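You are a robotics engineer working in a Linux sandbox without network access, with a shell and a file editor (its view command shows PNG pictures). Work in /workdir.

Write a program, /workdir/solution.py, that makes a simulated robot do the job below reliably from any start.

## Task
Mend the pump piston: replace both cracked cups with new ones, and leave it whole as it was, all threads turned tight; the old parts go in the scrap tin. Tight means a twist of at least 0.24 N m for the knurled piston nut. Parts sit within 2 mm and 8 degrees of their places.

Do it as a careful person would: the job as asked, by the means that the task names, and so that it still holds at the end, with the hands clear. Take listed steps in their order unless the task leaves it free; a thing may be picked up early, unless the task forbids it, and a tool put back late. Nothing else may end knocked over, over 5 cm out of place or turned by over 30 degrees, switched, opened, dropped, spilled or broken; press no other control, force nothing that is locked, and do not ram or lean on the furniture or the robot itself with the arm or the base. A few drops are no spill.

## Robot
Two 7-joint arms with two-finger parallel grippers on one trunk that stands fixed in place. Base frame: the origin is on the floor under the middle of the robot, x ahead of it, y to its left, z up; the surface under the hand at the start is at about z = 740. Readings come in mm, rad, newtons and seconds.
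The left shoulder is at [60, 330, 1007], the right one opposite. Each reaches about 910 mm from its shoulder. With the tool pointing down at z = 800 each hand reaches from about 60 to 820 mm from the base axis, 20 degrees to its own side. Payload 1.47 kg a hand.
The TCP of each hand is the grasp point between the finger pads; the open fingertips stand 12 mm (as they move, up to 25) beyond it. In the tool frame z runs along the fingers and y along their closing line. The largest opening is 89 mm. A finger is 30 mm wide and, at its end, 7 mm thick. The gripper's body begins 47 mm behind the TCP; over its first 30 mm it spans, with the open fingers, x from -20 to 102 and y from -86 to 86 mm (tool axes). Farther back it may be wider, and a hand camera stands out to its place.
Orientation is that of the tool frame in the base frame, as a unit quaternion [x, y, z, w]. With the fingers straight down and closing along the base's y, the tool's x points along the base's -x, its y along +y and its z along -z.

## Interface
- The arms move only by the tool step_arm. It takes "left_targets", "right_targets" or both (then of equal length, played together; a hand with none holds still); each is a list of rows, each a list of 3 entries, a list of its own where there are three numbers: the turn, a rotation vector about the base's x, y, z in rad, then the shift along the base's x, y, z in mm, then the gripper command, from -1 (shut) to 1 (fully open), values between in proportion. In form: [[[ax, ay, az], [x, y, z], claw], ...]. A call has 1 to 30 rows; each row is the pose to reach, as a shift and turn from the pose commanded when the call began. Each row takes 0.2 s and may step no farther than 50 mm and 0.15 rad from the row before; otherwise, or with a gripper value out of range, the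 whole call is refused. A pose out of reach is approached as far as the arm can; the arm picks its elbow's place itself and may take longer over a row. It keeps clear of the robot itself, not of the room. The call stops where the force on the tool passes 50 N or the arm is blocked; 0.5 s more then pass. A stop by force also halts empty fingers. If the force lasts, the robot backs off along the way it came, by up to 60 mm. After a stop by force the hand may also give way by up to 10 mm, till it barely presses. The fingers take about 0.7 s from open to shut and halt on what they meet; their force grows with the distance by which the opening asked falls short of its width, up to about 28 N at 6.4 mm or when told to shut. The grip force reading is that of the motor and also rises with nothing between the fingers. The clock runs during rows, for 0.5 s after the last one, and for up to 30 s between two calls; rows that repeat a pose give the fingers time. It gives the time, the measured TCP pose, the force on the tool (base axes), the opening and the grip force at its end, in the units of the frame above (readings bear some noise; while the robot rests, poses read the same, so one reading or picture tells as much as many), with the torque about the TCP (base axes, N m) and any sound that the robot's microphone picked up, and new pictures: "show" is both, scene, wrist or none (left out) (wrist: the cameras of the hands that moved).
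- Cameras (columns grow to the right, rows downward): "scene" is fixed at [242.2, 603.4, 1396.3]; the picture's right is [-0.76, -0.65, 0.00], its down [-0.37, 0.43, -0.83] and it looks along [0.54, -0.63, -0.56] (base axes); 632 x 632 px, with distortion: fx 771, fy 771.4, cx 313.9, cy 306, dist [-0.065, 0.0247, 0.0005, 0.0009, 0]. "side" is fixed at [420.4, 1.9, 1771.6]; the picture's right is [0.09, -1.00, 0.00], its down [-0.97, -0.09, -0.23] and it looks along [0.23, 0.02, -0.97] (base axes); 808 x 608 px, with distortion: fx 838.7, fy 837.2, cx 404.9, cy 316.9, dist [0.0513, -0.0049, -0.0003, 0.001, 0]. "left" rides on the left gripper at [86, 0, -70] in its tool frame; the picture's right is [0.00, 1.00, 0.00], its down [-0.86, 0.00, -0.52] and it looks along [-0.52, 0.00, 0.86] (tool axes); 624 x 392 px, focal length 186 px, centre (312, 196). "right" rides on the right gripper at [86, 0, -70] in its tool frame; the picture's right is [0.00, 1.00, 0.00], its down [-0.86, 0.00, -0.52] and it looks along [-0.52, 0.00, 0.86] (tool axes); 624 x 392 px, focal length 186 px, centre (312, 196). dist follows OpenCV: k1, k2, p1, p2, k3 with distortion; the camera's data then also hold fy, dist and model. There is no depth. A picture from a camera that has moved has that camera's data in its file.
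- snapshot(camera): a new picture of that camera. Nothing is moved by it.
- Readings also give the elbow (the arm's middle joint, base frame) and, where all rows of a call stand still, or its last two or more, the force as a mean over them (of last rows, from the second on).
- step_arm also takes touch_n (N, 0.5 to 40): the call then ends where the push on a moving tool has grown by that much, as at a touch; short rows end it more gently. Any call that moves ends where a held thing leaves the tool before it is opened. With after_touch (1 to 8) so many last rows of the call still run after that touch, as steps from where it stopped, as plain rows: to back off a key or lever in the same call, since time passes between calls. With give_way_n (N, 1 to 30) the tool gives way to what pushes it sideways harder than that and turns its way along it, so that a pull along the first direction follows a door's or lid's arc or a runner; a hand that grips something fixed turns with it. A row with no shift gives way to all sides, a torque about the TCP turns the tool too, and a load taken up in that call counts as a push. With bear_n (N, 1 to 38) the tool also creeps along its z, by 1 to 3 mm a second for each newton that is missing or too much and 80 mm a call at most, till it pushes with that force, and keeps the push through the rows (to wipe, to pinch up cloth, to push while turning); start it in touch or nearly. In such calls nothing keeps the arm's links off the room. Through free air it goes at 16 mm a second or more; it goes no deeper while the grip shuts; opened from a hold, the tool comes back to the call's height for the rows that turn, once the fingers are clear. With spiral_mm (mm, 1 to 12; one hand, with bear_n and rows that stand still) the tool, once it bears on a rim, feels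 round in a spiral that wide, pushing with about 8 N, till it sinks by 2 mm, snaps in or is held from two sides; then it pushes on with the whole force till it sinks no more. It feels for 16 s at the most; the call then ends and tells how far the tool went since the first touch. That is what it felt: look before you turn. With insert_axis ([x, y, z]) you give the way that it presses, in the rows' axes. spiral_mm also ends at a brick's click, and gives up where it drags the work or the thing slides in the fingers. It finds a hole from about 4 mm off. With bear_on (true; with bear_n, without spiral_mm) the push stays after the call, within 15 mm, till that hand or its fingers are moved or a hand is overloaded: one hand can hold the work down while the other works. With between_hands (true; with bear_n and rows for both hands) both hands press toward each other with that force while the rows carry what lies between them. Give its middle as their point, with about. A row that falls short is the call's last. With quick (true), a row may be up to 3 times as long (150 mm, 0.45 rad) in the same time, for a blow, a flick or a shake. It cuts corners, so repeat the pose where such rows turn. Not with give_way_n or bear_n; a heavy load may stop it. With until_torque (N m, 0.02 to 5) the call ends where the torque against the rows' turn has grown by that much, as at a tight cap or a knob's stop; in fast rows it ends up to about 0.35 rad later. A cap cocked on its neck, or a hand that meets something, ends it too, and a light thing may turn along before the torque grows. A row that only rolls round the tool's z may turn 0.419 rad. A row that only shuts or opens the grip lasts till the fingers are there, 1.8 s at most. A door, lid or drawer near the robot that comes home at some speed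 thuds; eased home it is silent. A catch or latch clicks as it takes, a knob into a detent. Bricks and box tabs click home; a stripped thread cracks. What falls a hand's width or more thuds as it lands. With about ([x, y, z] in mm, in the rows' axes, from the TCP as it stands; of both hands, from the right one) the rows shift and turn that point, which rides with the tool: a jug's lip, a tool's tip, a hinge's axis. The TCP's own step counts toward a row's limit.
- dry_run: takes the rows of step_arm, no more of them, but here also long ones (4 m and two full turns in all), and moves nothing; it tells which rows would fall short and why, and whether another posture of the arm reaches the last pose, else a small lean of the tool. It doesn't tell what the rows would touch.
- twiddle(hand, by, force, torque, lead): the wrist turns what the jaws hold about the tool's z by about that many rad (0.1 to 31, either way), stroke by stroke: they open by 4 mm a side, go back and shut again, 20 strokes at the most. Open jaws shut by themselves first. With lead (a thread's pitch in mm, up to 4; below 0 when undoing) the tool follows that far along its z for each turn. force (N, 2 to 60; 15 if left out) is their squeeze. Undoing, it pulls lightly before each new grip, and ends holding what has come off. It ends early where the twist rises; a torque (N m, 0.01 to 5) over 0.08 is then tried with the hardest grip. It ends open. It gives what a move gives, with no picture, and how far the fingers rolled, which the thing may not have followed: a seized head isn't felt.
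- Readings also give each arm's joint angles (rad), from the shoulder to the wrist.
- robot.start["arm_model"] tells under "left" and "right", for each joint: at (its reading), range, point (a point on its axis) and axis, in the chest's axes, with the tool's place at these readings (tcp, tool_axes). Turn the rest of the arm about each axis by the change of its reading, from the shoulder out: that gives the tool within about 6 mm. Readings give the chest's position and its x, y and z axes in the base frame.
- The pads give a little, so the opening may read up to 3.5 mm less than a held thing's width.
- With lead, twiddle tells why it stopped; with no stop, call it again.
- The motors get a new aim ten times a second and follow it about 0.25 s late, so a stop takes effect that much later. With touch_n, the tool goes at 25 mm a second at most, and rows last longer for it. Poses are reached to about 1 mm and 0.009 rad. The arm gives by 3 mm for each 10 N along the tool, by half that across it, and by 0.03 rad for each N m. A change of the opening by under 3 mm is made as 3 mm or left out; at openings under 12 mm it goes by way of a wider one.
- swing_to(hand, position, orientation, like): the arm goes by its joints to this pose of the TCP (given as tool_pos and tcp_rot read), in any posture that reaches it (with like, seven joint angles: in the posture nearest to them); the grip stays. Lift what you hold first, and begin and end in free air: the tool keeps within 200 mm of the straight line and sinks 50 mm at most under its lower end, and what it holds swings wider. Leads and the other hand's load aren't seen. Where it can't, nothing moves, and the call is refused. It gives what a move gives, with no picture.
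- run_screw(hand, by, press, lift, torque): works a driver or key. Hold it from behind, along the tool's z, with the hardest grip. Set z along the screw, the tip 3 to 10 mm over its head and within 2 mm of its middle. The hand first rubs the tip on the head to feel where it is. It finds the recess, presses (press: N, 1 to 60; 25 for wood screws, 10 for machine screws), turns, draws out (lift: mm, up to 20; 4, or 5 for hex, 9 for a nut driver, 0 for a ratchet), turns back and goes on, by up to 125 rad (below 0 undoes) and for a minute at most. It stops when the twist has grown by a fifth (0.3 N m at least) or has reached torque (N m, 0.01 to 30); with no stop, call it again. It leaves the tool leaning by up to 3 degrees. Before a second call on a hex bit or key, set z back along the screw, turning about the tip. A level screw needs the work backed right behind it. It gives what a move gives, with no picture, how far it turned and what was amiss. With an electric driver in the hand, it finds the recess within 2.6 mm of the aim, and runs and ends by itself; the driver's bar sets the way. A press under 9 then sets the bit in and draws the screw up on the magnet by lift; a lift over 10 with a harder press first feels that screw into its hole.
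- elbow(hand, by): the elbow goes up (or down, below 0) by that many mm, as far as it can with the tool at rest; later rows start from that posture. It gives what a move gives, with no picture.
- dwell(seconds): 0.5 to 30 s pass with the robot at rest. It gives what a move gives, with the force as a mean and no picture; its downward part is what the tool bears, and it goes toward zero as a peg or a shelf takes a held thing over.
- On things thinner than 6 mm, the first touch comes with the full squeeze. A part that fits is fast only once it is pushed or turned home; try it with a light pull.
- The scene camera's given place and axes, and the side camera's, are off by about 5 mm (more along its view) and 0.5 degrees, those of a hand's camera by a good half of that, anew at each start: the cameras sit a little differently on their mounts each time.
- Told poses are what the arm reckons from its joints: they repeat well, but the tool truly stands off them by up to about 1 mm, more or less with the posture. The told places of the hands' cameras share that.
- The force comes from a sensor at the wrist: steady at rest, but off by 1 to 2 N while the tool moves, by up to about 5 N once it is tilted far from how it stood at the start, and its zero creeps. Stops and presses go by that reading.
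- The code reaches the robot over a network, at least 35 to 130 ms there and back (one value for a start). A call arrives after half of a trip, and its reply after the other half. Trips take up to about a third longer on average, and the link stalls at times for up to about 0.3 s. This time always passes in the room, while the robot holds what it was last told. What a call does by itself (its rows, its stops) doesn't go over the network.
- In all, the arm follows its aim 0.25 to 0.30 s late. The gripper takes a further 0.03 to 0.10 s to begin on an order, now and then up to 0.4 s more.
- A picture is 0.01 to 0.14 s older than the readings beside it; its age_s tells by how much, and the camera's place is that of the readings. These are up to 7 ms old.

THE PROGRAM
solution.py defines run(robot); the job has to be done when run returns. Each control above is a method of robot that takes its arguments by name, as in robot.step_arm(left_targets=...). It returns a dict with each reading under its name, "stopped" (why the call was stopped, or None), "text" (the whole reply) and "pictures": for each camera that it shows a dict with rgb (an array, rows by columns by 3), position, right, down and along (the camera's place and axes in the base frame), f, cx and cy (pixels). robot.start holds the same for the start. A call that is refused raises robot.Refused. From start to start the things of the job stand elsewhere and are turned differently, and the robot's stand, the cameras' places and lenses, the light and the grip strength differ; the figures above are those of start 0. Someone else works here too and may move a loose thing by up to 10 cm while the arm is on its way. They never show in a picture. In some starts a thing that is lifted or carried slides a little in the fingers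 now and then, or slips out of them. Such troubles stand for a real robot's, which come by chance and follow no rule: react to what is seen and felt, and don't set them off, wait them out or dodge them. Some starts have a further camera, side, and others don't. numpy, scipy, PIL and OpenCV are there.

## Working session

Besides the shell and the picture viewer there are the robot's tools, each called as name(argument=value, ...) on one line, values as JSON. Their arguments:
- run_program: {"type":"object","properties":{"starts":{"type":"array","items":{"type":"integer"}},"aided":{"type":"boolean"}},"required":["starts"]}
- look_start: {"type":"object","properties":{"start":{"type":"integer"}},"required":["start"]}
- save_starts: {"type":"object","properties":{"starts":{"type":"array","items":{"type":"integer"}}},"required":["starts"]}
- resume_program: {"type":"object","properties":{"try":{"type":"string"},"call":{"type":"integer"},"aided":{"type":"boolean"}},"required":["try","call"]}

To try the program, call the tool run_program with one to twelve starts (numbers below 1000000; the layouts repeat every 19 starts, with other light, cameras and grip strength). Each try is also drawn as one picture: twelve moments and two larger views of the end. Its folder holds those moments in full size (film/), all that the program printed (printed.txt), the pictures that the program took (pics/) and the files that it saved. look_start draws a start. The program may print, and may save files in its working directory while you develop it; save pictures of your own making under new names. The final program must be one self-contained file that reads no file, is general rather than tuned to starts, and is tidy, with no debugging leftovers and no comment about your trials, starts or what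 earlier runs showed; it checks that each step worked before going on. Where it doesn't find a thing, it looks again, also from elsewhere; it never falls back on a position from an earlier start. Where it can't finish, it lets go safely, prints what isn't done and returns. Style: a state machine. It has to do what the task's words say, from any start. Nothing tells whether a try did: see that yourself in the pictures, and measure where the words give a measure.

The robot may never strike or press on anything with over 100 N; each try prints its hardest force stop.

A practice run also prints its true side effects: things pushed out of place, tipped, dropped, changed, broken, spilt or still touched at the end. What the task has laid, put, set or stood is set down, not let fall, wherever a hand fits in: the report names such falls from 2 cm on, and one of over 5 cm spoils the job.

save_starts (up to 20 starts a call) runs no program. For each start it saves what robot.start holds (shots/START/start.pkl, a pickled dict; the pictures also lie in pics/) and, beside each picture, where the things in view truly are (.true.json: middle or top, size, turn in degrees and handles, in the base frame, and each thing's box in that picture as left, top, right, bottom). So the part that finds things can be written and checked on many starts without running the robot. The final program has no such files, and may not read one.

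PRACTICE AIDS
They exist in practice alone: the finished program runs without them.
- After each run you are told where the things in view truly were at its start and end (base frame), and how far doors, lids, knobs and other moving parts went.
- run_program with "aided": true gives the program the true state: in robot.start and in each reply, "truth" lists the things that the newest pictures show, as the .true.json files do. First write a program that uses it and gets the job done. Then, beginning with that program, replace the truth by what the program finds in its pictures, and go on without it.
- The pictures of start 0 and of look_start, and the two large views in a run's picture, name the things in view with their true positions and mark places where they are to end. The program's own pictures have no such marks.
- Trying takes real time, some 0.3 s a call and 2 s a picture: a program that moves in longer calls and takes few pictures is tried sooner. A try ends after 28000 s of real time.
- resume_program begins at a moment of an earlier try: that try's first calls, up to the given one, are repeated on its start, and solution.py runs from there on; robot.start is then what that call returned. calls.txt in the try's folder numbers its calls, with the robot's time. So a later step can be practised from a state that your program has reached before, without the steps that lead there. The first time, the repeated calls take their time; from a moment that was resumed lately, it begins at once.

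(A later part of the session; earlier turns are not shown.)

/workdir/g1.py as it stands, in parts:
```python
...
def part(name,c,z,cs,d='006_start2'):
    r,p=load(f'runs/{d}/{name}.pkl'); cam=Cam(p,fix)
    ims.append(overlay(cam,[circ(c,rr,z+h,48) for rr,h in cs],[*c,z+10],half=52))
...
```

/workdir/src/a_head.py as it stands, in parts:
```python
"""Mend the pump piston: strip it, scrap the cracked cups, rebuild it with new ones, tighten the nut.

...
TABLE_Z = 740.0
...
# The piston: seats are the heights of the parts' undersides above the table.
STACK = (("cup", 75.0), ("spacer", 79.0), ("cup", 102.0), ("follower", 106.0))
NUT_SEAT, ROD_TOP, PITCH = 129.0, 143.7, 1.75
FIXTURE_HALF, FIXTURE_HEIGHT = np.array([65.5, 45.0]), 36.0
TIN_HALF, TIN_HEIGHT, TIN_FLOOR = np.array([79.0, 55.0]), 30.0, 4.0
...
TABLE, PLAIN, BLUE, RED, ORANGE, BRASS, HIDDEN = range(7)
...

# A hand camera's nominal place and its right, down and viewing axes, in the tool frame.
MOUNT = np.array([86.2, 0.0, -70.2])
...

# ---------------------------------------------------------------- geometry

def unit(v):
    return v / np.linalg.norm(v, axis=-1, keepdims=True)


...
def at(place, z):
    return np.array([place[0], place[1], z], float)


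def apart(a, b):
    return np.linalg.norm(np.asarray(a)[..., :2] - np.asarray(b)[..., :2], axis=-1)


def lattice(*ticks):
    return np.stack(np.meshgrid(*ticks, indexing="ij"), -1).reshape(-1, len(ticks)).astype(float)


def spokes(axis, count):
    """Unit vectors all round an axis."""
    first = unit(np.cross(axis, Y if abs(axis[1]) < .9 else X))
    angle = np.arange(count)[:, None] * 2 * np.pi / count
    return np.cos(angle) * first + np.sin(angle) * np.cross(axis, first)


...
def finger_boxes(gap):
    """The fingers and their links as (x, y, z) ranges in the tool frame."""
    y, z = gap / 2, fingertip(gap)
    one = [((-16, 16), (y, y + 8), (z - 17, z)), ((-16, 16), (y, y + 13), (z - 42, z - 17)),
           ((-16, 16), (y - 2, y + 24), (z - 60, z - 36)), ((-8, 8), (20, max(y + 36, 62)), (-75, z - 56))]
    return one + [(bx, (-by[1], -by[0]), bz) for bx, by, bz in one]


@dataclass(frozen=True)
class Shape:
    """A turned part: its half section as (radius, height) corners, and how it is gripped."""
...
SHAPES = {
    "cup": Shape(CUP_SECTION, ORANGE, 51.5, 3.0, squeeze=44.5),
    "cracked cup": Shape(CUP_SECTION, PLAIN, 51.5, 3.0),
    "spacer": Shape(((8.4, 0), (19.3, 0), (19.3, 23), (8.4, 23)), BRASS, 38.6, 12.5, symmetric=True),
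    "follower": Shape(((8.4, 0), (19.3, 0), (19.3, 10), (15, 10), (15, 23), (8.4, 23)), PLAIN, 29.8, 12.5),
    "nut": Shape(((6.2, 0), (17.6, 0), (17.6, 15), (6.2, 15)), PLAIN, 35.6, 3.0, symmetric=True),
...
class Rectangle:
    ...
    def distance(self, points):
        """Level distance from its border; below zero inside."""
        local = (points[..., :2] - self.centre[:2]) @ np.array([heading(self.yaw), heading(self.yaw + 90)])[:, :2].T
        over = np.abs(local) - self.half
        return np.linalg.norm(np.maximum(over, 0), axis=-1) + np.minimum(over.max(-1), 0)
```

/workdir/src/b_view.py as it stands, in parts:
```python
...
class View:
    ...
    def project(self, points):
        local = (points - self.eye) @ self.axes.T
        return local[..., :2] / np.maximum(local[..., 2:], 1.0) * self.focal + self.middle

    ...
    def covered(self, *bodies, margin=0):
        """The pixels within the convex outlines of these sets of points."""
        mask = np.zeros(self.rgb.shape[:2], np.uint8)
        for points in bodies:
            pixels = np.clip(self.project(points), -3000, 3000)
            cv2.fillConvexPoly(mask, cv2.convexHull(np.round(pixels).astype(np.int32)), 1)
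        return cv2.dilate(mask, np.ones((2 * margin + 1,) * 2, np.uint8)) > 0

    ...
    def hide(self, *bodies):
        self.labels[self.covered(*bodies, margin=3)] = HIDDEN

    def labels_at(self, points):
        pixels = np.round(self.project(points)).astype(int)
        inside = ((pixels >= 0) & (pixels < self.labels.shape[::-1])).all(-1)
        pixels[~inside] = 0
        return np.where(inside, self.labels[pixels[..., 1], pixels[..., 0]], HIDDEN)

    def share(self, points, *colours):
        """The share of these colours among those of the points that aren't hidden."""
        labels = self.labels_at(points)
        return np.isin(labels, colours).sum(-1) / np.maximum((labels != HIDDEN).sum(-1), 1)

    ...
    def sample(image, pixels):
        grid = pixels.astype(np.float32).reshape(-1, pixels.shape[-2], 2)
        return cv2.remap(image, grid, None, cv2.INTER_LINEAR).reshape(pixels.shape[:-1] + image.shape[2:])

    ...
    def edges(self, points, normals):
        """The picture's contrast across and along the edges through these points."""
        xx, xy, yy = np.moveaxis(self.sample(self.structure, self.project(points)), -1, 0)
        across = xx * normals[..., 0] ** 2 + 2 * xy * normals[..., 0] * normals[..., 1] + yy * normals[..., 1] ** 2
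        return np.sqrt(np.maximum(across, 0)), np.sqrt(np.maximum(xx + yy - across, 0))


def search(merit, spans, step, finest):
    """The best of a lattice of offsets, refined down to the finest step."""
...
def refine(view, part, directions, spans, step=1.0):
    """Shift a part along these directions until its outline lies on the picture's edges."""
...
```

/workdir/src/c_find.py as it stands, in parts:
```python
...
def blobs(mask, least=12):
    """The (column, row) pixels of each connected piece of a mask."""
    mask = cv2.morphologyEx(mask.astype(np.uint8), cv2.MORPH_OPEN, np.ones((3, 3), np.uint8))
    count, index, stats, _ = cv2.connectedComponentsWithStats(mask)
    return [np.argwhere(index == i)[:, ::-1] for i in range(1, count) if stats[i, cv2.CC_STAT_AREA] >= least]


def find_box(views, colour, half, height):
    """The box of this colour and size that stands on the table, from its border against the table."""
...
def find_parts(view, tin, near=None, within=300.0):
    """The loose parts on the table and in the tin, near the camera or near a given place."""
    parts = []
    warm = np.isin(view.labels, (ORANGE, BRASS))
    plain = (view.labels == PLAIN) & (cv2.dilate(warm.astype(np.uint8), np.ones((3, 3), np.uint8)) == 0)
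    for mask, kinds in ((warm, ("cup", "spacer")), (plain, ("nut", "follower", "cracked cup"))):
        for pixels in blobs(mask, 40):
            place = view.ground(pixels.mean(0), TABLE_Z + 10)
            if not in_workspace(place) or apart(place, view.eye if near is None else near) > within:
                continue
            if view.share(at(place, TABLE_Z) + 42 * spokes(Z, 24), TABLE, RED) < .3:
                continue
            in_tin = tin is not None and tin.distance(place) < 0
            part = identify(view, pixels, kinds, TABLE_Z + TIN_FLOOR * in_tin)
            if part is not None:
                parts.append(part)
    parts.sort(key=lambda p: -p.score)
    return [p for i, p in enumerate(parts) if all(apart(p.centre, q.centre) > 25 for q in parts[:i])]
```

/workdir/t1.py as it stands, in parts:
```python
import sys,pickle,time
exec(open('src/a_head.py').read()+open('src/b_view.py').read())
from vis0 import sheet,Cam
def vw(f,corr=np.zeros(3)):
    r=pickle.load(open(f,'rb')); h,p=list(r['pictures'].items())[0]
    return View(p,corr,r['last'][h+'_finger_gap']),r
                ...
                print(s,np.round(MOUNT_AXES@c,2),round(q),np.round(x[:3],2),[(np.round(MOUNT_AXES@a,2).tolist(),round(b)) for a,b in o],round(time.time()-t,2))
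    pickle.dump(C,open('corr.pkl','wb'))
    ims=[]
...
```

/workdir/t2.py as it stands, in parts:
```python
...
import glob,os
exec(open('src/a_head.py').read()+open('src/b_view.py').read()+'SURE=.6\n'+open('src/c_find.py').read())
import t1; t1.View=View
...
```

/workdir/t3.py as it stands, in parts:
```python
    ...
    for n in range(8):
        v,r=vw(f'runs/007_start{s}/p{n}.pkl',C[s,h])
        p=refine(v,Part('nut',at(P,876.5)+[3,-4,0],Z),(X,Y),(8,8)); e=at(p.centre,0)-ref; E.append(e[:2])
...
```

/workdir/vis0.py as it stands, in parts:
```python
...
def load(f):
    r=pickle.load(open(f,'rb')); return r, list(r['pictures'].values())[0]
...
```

```bash
cd /workdir; python - <<'E'
s=open('src/a_head.py').read()
a=s.index('    "spacer": Shape('); b=s.index('}\n',a)
s=s[:a]+'''    "spacer": Shape(((8.4, 0), (18.5, 0), (19.2, .8), (19.2, 22.2), (18.5, 23), (8.6, 23), (8.4, 22.8)),
                    BRASS, 38.6, 12.5, symmetric=True),
    "follower": Shape(((8.4, 0), (19.1, 0), (19.1, 9.7), (14.8, 10), (14.8, 23), (8.4, 23)), PLAIN, 29.8, 12.5),
    "nut": Shape(((6.2, 0), (16.6, 0), (17.6, 1.2), (17.6, 13.8), (16.6, 15), (6.8, 15), (6.0, 14)),
                 PLAIN, 35.6, 3.0, symmetric=True),
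'''+s[b:]
s=s.replace('''# A hand camera's nominal''','''# Shares of a part's outline that a picture has to show: to count as something in the way, and as that part.
SOMETHING, SURE = .45, .65

# A hand camera's nominal''')
s=s.replace('''

# ---------------------------------------------------------------- geometry
''','''
SAFE_Z = TABLE_Z + 196.0    # with the TCP at this height, hand and load pass over the piston
ARM_SPAN = 636.0            # from shoulder to wrist, a little short of the straight arm
ROLL = (30.0, 330.0)        # the wrist's range, as the hand's yaw against the arm's bearing
TIGHT = 0.36                # N m, with a margin over the 0.24 asked for


class Setback(Exception):
    """A step did not work out; the job looks again and goes on from what it finds."""


# ---------------------------------------------------------------- geometry
''')
s=s.replace('''@dataclass(frozen=True)
class Shape:''','''HAND_BOXES = [((-20, 20), (-38, 38), (-92, -47)), ((-38, 38), (-38, 38), (-180, -92)),       # body
              ((72, 106), (-16, 16), (-100, -60)), ((38, 72), (-7, 7), (-130, -90)),         # camera and strut
              ((-62, -38), (-25, 25), (-140, -90)), ((-45, 45), (-45, 45), (-280, -180))]    # plug box and wrist


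def hand_points(gap):
    """Points over the hand's boxes, in the tool frame."""
    def corners(box, spacing):
        return lattice(*(np.linspace(a, b, int(np.ceil((b - a) / d)) + 1) for (a, b), d in zip(box, spacing)))

    return np.vstack([corners(box, (8, 30, 30)) for box in finger_boxes(gap)]
                     + [corners(box, (24, 24, 50)) for box in HAND_BOXES])


@dataclass(frozen=True)
class Pose:
    """The TCP, the hand's yaw, and its tilt about the closing line (above 0 the camera dips)."""
    tcp: np.ndarray
    yaw: float
    tilt: float = 0.0

    @cached_property
    def axes(self):
        return Rotation.from_euler("ZY", [self.yaw, -self.tilt], degrees=True).as_matrix() * (-1, 1, -1)

    def points(self, local):
        return self.tcp + np.asarray(local) @ self.axes.T

    def local(self, point):
        return (point - self.tcp) @ self.axes

    def raised(self, by):
        return replace(self, tcp=self.tcp + by * Z)

    def level(self, z):
        return replace(self, tcp=at(self.tcp, z))

    def towards(self, other, share):
        return Pose(*(a + (b - a) * share for a, b in
                      ((self.tcp, other.tcp), (self.yaw, other.yaw), (self.tilt, other.tilt))))

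    def bringing(self, local, point):
        """This turn of the hand, shifted so that its tool point `local` lies at `point`."""
        return replace(self, tcp=point - self.axes @ local)


@dataclass(frozen=True)
class Shape:''')
open('src/a_head.py','w').write(s)
s=open('src/c_find.py').read()
s=s.replace('''    for mask, kinds in ((warm, ("cup", "spacer")), (plain, ("nut", "follower", "cracked cup"))):
        for pixels in blobs(mask, 40):''','''    if tin is not None:
        plain &= ~view.covered(np.vstack([tin.corners(TABLE_Z), tin.corners(TABLE_Z + TIN_HEIGHT)]), margin=2) \\
            | view.covered(replace(tin, half=tin.half - 5).corners(TABLE_Z + TIN_HEIGHT))
    for mask in (warm, plain):
        for pixels in blobs(mask, 40):
            kinds = ("nut", "follower", "cracked cup")
            if mask is warm:
                kinds = ("spacer",) if np.mean(view.labels[pixels[:, 1], pixels[:, 0]] == BRASS) > .2 else ("cup",)''')
s=s.replace("if part is not None:\n                parts.append(part)","if part is not None and part.score > SOMETHING:\n                parts.append(part)")
s+='''
def find_rod_end(view, guess, span):
    """The rod's axis, from the dark ring between its end and the nut, and that ring's contrast."""
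    rings = np.array([r * spokes(Z, 36) for r in (3.8, 5.7, 7.6)]) + at(guess, TABLE_Z + ROD_TOP)
    light = np.log(view.rgb.mean(2) + 10)

    def contrast(tries):
        shifts = np.pad(tries, ((0, 0), (0, 1)))[:, None, None]
        inner, ring, outer = np.moveaxis(view.sample(light, view.project(rings + shifts)), 1, 0)
        return np.clip(np.minimum(inner, outer) - ring, -.3, .4).mean(1)

    shift = search(contrast, (span, span), .45, .06)
    return at(guess[:2] + shift, 0), contrast(shift[None])[0]


def height_on_rod(view, rod, kind, seat):
    """The height of the underside of the rod's topmost part if that is of this kind, else None."""
    shape = SHAPES[kind]
    inner, outer = sorted(r for r, h in shape.section if h == shape.height)
    round_ = spokes(Z, 48)
    round_ = round_[round_ @ unit(at(view.eye - rod, 0)) > -.85]
    top = at(rod, TABLE_Z + seat + shape.height)
    normals = view.normals(top + outer * round_, np.cross(Z, round_))
    colours = (ORANGE, BRASS) if shape.colour != PLAIN else (PLAIN,)

    def merit(tries):
        centres = top + tries @ np.array([Z, X / 4, Y / 4])
        across, along = view.edges(centres[:, None] + outer * round_, normals)
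        face = view.share(centres[:, None] + (outer - min(3, (outer - inner) / 2)) * round_, *colours)
        return np.tanh((across - along) / .05).mean(1) * face

    tries = lattice(np.arange(-2, ROD_TOP + 2 - seat, .4), np.arange(-4, 5), np.arange(-4, 5))
    merits = merit(tries)
    return (seat + tries[merits.argmax(), 0], merits.max())


def in_hand(view, held):
    """The held part where the picture shows it, starting from where it is thought to be."""
    ahead, closing, along = view.tool_axes.T
    fits = []
    for lean in (0, -6, 6, -12, 12, -20, 20, -30, 30):
        axis = Rotation.from_rotvec(closing * np.radians(lean)).apply(held.axis)
        fit = refine(view, replace(held, axis=axis), (ahead, along), (6, 8))
        fits.append(replace(fit, score=fit.score - .04 * (lean != 0)))
        if fits[0].score > .78:
            break
    return max(fits, key=lambda fit: fit.score)


class Bench:
    """What is known of the table: the piston, the tin, the loose parts and the clutter round them."""
    CELL = 5.0

    def __init__(self):
        self.fixture = self.rod = self.tin = None
        self.parts = []
        self.cells = np.stack(np.meshgrid(np.arange(100, 1100, self.CELL), np.arange(-700, 700, self.CELL),
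                                          [TABLE_Z], indexing="ij"), -1)[:, :, 0]
        self.bare = np.zeros(self.cells.shape[:2], bool)
        self.covered = np.zeros(self.cells.shape[:2], bool)
        self.room = np.full(self.cells.shape[:2], 1e3, np.float32)

    def piston_bodies(self):
        column = [at(self.rod, TABLE_Z + z) + r * spokes(Z, 16) for r, z in ((28, 20), (29, 118), (20, 146))]
        return np.vstack(column), np.vstack([self.fixture.corners(TABLE_Z + z) for z in (0, 12)])

    def update(self, view, near=None, within=300.0):
        """Take in a picture: things found in it are noted, things gone from their places are forgotten."""
        view.hide(*self.piston_bodies())
        tin = find_box([view], RED, TIN_HALF, TIN_HEIGHT)
        if tin is not None:
            self.tin = tin
        elif self.tin is not None and np.mean(view.labels_at(self.tin.corners(TABLE_Z + TIN_HEIGHT) * .8 + .2 * at(
                self.tin.centre, TABLE_Z + TIN_HEIGHT)) == TABLE) >= .5:
            self.tin = None
        found = find_parts(view, self.tin, near, within)
        for old in self.parts:
            again = [new for new in found if apart(new.centre, old.centre) < 25]
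            if again and again[0].score < min(SURE, old.score):
                found = [old if new is again[0] else new for new in found]
            elif not again and np.isin(view.labels_at(old.points()), (TABLE, RED)).mean() < .8:
                found.append(old)
        self.parts = found
        return tin is not None

    def map_clutter(self, views):
        """Note where these pictures show neither bare table nor a known thing."""
        for view in views:
            view.hide(*(at(p.centre, 0) + (p.points() - at(p.centre, 0)) * (1.2, 1.2, 1) for p in self.parts))
            if self.tin is not None:
                wide = replace(self.tin, half=self.tin.half + 8)
                view.hide(np.vstack([wide.corners(TABLE_Z), wide.corners(TABLE_Z + TIN_HEIGHT)]))
            labels = view.labels_at(self.cells)
            self.bare |= labels == TABLE
            self.covered |= (labels != HIDDEN) & (labels != TABLE)
        clutter = cv2.morphologyEx((self.covered & ~self.bare).astype(np.uint8), cv2.MORPH_OPEN, np.ones((7, 7)))
        self.room = cv2.distanceTransform(1 - clutter, cv2.DIST_L2, 5) * self.CELL - self.CELL

    def room_at(self, points):
        index = np.round((points[..., :2] - self.cells[0, 0, :2]) / self.CELL).astype(int)
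        index = np.clip(index, 0, np.array(self.room.shape) - 1)
        return self.room[index[..., 0], index[..., 1]]

    def clearance(self, points, but=None):
        """The least distance of these points from anything that stands on the table."""
        outlines = [(apart(points, self.rod) - 28, ROD_TOP + 1), (self.fixture.distance(points), FIXTURE_HEIGHT)]
        if self.tin is not None:
            outlines.append((np.abs(self.tin.distance(points) + 1.5) - 1.5, TIN_HEIGHT))
        outlines += [(apart(points, p.centre) - p.shape.radius, p.points()[:, 2].max() - TABLE_Z)
                     for p in self.parts if p is not but]
        least = self.room_at(points).min()
        for beside, height in outlines:
            above = points[:, 2] - TABLE_Z - height
            least = min(least, (np.hypot(np.maximum(beside, 0), np.maximum(above, 0))
                                + np.minimum(np.maximum(beside, above), 0)).min())
        return least

    def in_tin(self, part):
        return self.tin is not None and self.tin.distance(part.centre) < -10

'''
open('src/c_find.py','w').write(s)
E
cat > t4.py <<'E'
from t1 import *
exec(open('src/a_head.py').read()+open('src/b_view.py').read()+open('src/c_find.py').read())
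import t1; t1.View=View
C=pickle.load(open('corr.pkl','rb')); cal=pickle.load(open('cal.pkl','rb'))
for s,(h,x,P) in cal.items():
    ref=at(np.array(P)+x[6:8],0); o=[];E=[]
    for n in range(7):
        v,r=vw(f'runs/007_start{s}/p{n}.pkl',C[s,h])
        p,q=find_rod_end(v,at(P,0)+[3,-4,0],9); e=p-ref; E.append(e[:2])
        o.append((np.round(v.tool_axes.T@e,2)[:2].tolist(),round(float(q),2)))
    print(s,o,'avg',np.round((E[1]+E[3])/2,2),np.round((E[2]+E[4])/2,2),np.round(height_on_rod(v,ref,'nut',129),2))
for n in 'over_follower0 over_cracked0 over_spacer0 over_cracked1 done_new_cup0 done_spacer0 done_follower0 end'.split():
    v,r=vw(f'runs/006_start2/{n.replace("w_c","w c")}.pkl',C[2,'right'])
    print(n,[(k,st,np.round(height_on_rod(v,at([599.9,-10],0),k,st),2).tolist()) for k,st in(('cup',75),('cracked cup',75),('spacer',79),('cup',102),('cracked cup',102),('follower',106),('nut',129))])
E
python t4.py
```

```text
0 [([0.55, -0.28], 0.37), ([1.44, -0.12], 0.38), ([0.76, 0.17], 0.4), ([0.4, 0.39], 0.4), ([1.06, -0.31], 0.38), ([0.07, 0.07], 0.4), ([1.17, 0.17], 0.36)] avg [-0.5  -0.29] [-0.25  0.13] [128.6    0.92]
1 [([-0.37, -0.51], 0.31), ([-0.7, -0.0], 0.3), ([-0.52, -0.13], 0.31), ([-1.06, -0.45], 0.4), ([-0.84, -0.33], 0.36), ([-0.29, 0.18], 0.36), ([-0.51, -0.2], 0.33)] avg [-0.17  0.23] [0.1  0.16] [131.4    0.92]
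2 [([-0.42, -0.21], 0.35), ([-0.42, -0.06], 0.35), ([-0.51, 0.32], 0.35), ([-0.52, 0.0], 0.4), ([-0.59, -0.28], 0.39), ([0.23, -0.19], 0.4), ([-0.48, 0.04], 0.32)] avg [-0.05 -0.03] [0.3  0.04] [131.     0.94]
5 [([-0.28, 0.29], 0.33), ([0.51, 0.53], 0.35), ([0.26, -0.27], 0.34), ([0.15, 0.24], 0.4), ([0.2, -0.09], 0.39), ([-0.0, 0.26], 0.39), ([0.44, -0.02], 0.32)] avg [-0.16  0.17] [-0.09  0.04] [130.6    0.93]
8 [([0.51, 0.02], 0.35), ([-0.01, -0.23], 0.35), ([0.53, 0.04], 0.37), ([-0.18, 0.25], 0.4), ([-0.47, -0.5], 0.4), ([-0.13, -0.26], 0.4), ([0.25, -0.05], 0.34)] avg [-0.11 -0.23] [0.32 0.47] [129.     0.84]
12 [([0.24, -0.19], 0.25), ([0.34, -0.19], 0.28), ([0.36, -0.08], 0.24), ([-0.03, -0.06], 0.4), ([0.04, -0.37], 0.4), ([0.31, 0.04], 0.38), ([0.23, 0.06], 0.29)] avg [-0.18 -0.06] [0.14 0.16] [128.6    0.96]
14 [([0.51, 0.05], 0.27), ([0.85, -0.27], 0.26), ([0.38, -0.65], 0.4), ([0.42, 0.15], 0.4), ([0.69, 0.06], 0.27), ([0.01, -0.19], 0.36), ([0.69, -0.19], 0.28)] avg [-0.19 -0.23] [0.34 0.19] [128.2    0.91]
18 [([0.74, 0.08], 0.31), ([0.77, -0.22], 0.29), ([0.51, 0.35], 0.4), ([0.5, 0.09], 0.4), ([1.01, 0.07], 0.32), ([0.5, 0.1], 0.4), ([0.95, 0.01], 0.31)] avg [-0.12 -0.17] [-0.17  0.23] [127.8    0.94]
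over_follower0 [('cup', 75, [93.4, 0.08]), ('cracked cup', 75, [93.8, 0.99]), ('spacer', 79, [77.0, -0.0]), ('cup', 102, [100.0, -0.0]), ('cracked cup', 102, [100.4, 0.97]), ('follower', 106, [106.8, 0.98]), ('nut', 129, [127.0, 0.22])]
over_cracked0 [('cup', 75, [73.0, 0.03]), ('cracked cup', 75, [100.6, 0.98]), ('spacer', 79, [77.0, -0.0]), ('cup', 102, [100.0, -0.0]), ('cracked cup', 102, [100.8, 0.98]), ('follower', 106, [114.0, 0.45]), ('nut', 129, [127.0, 0.11])]
over_spacer0 [('cup', 75, [73.0, 0.22]), ('cracked cup', 75, [75.4, 0.75]), ('spacer', 79, [80.6, 1.0]), ('cup', 102, [100.8, 0.18]), ('cracked cup', 102, [101.6, 0.13]), ('follower', 106, [136.8, 0.01]), ('nut', 129, [145.0, 0.01])]
over_cracked1 [('cup', 75, [73.0, 0.06]), ('cracked cup', 75, [73.4, 0.93]), ('spacer', 79, [77.0, -0.0]), ('cup', 102, [100.0, -0.0]), ('cracked cup', 102, [100.0, 0.18]), ('follower', 106, [136.0, 0.01]), ('nut', 129, [145.4, 0.01])]
done_new_cup0 [('cup', 75, [73.8, 0.06]), ('cracked cup', 75, [81.8, 0.03]), ('spacer', 79, [77.0, 0.22]), ('cup', 102, [100.0, 0.05]), ('cracked cup', 102, [100.8, 0.01]), ('follower', 106, [117.6, 0.04]), ('nut', 129, [129.4, 0.04])]
done_spacer0 [('cup', 75, [103.8, 0.09]), ('cracked cup', 75, [73.0, 0.05]), ('spacer', 79, [77.8, 1.0]), ('cup', 102, [104.0, 0.09]), ('cracked cup', 102, [101.2, 0.04]), ('follower', 106, [137.2, 0.01]), ('nut', 129, [145.4, 0.0])]
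done_follower0 [('cup', 75, [85.8, 0.06]), ('cracked cup', 75, [99.0, 0.1]), ('spacer', 79, [77.0, -0.0]), ('cup', 102, [100.0, 0.0]), ('cracked cup', 102, [100.0, 0.1]), ('follower', 106, [104.0, 0.86]), ('nut', 129, [127.0, 0.05])]
end [('cup', 75, [141.8, 0.08]), ('cracked cup', 75, [108.6, 0.1]), ('spacer', 79, [125.0, 0.06]), ('cup', 102, [141.6, 0.08]), ('cracked cup', 102, [108.0, 0.1]), ('follower', 106, [122.8, 0.62]), ('nut', 129, [131.4, 1.0])]
```

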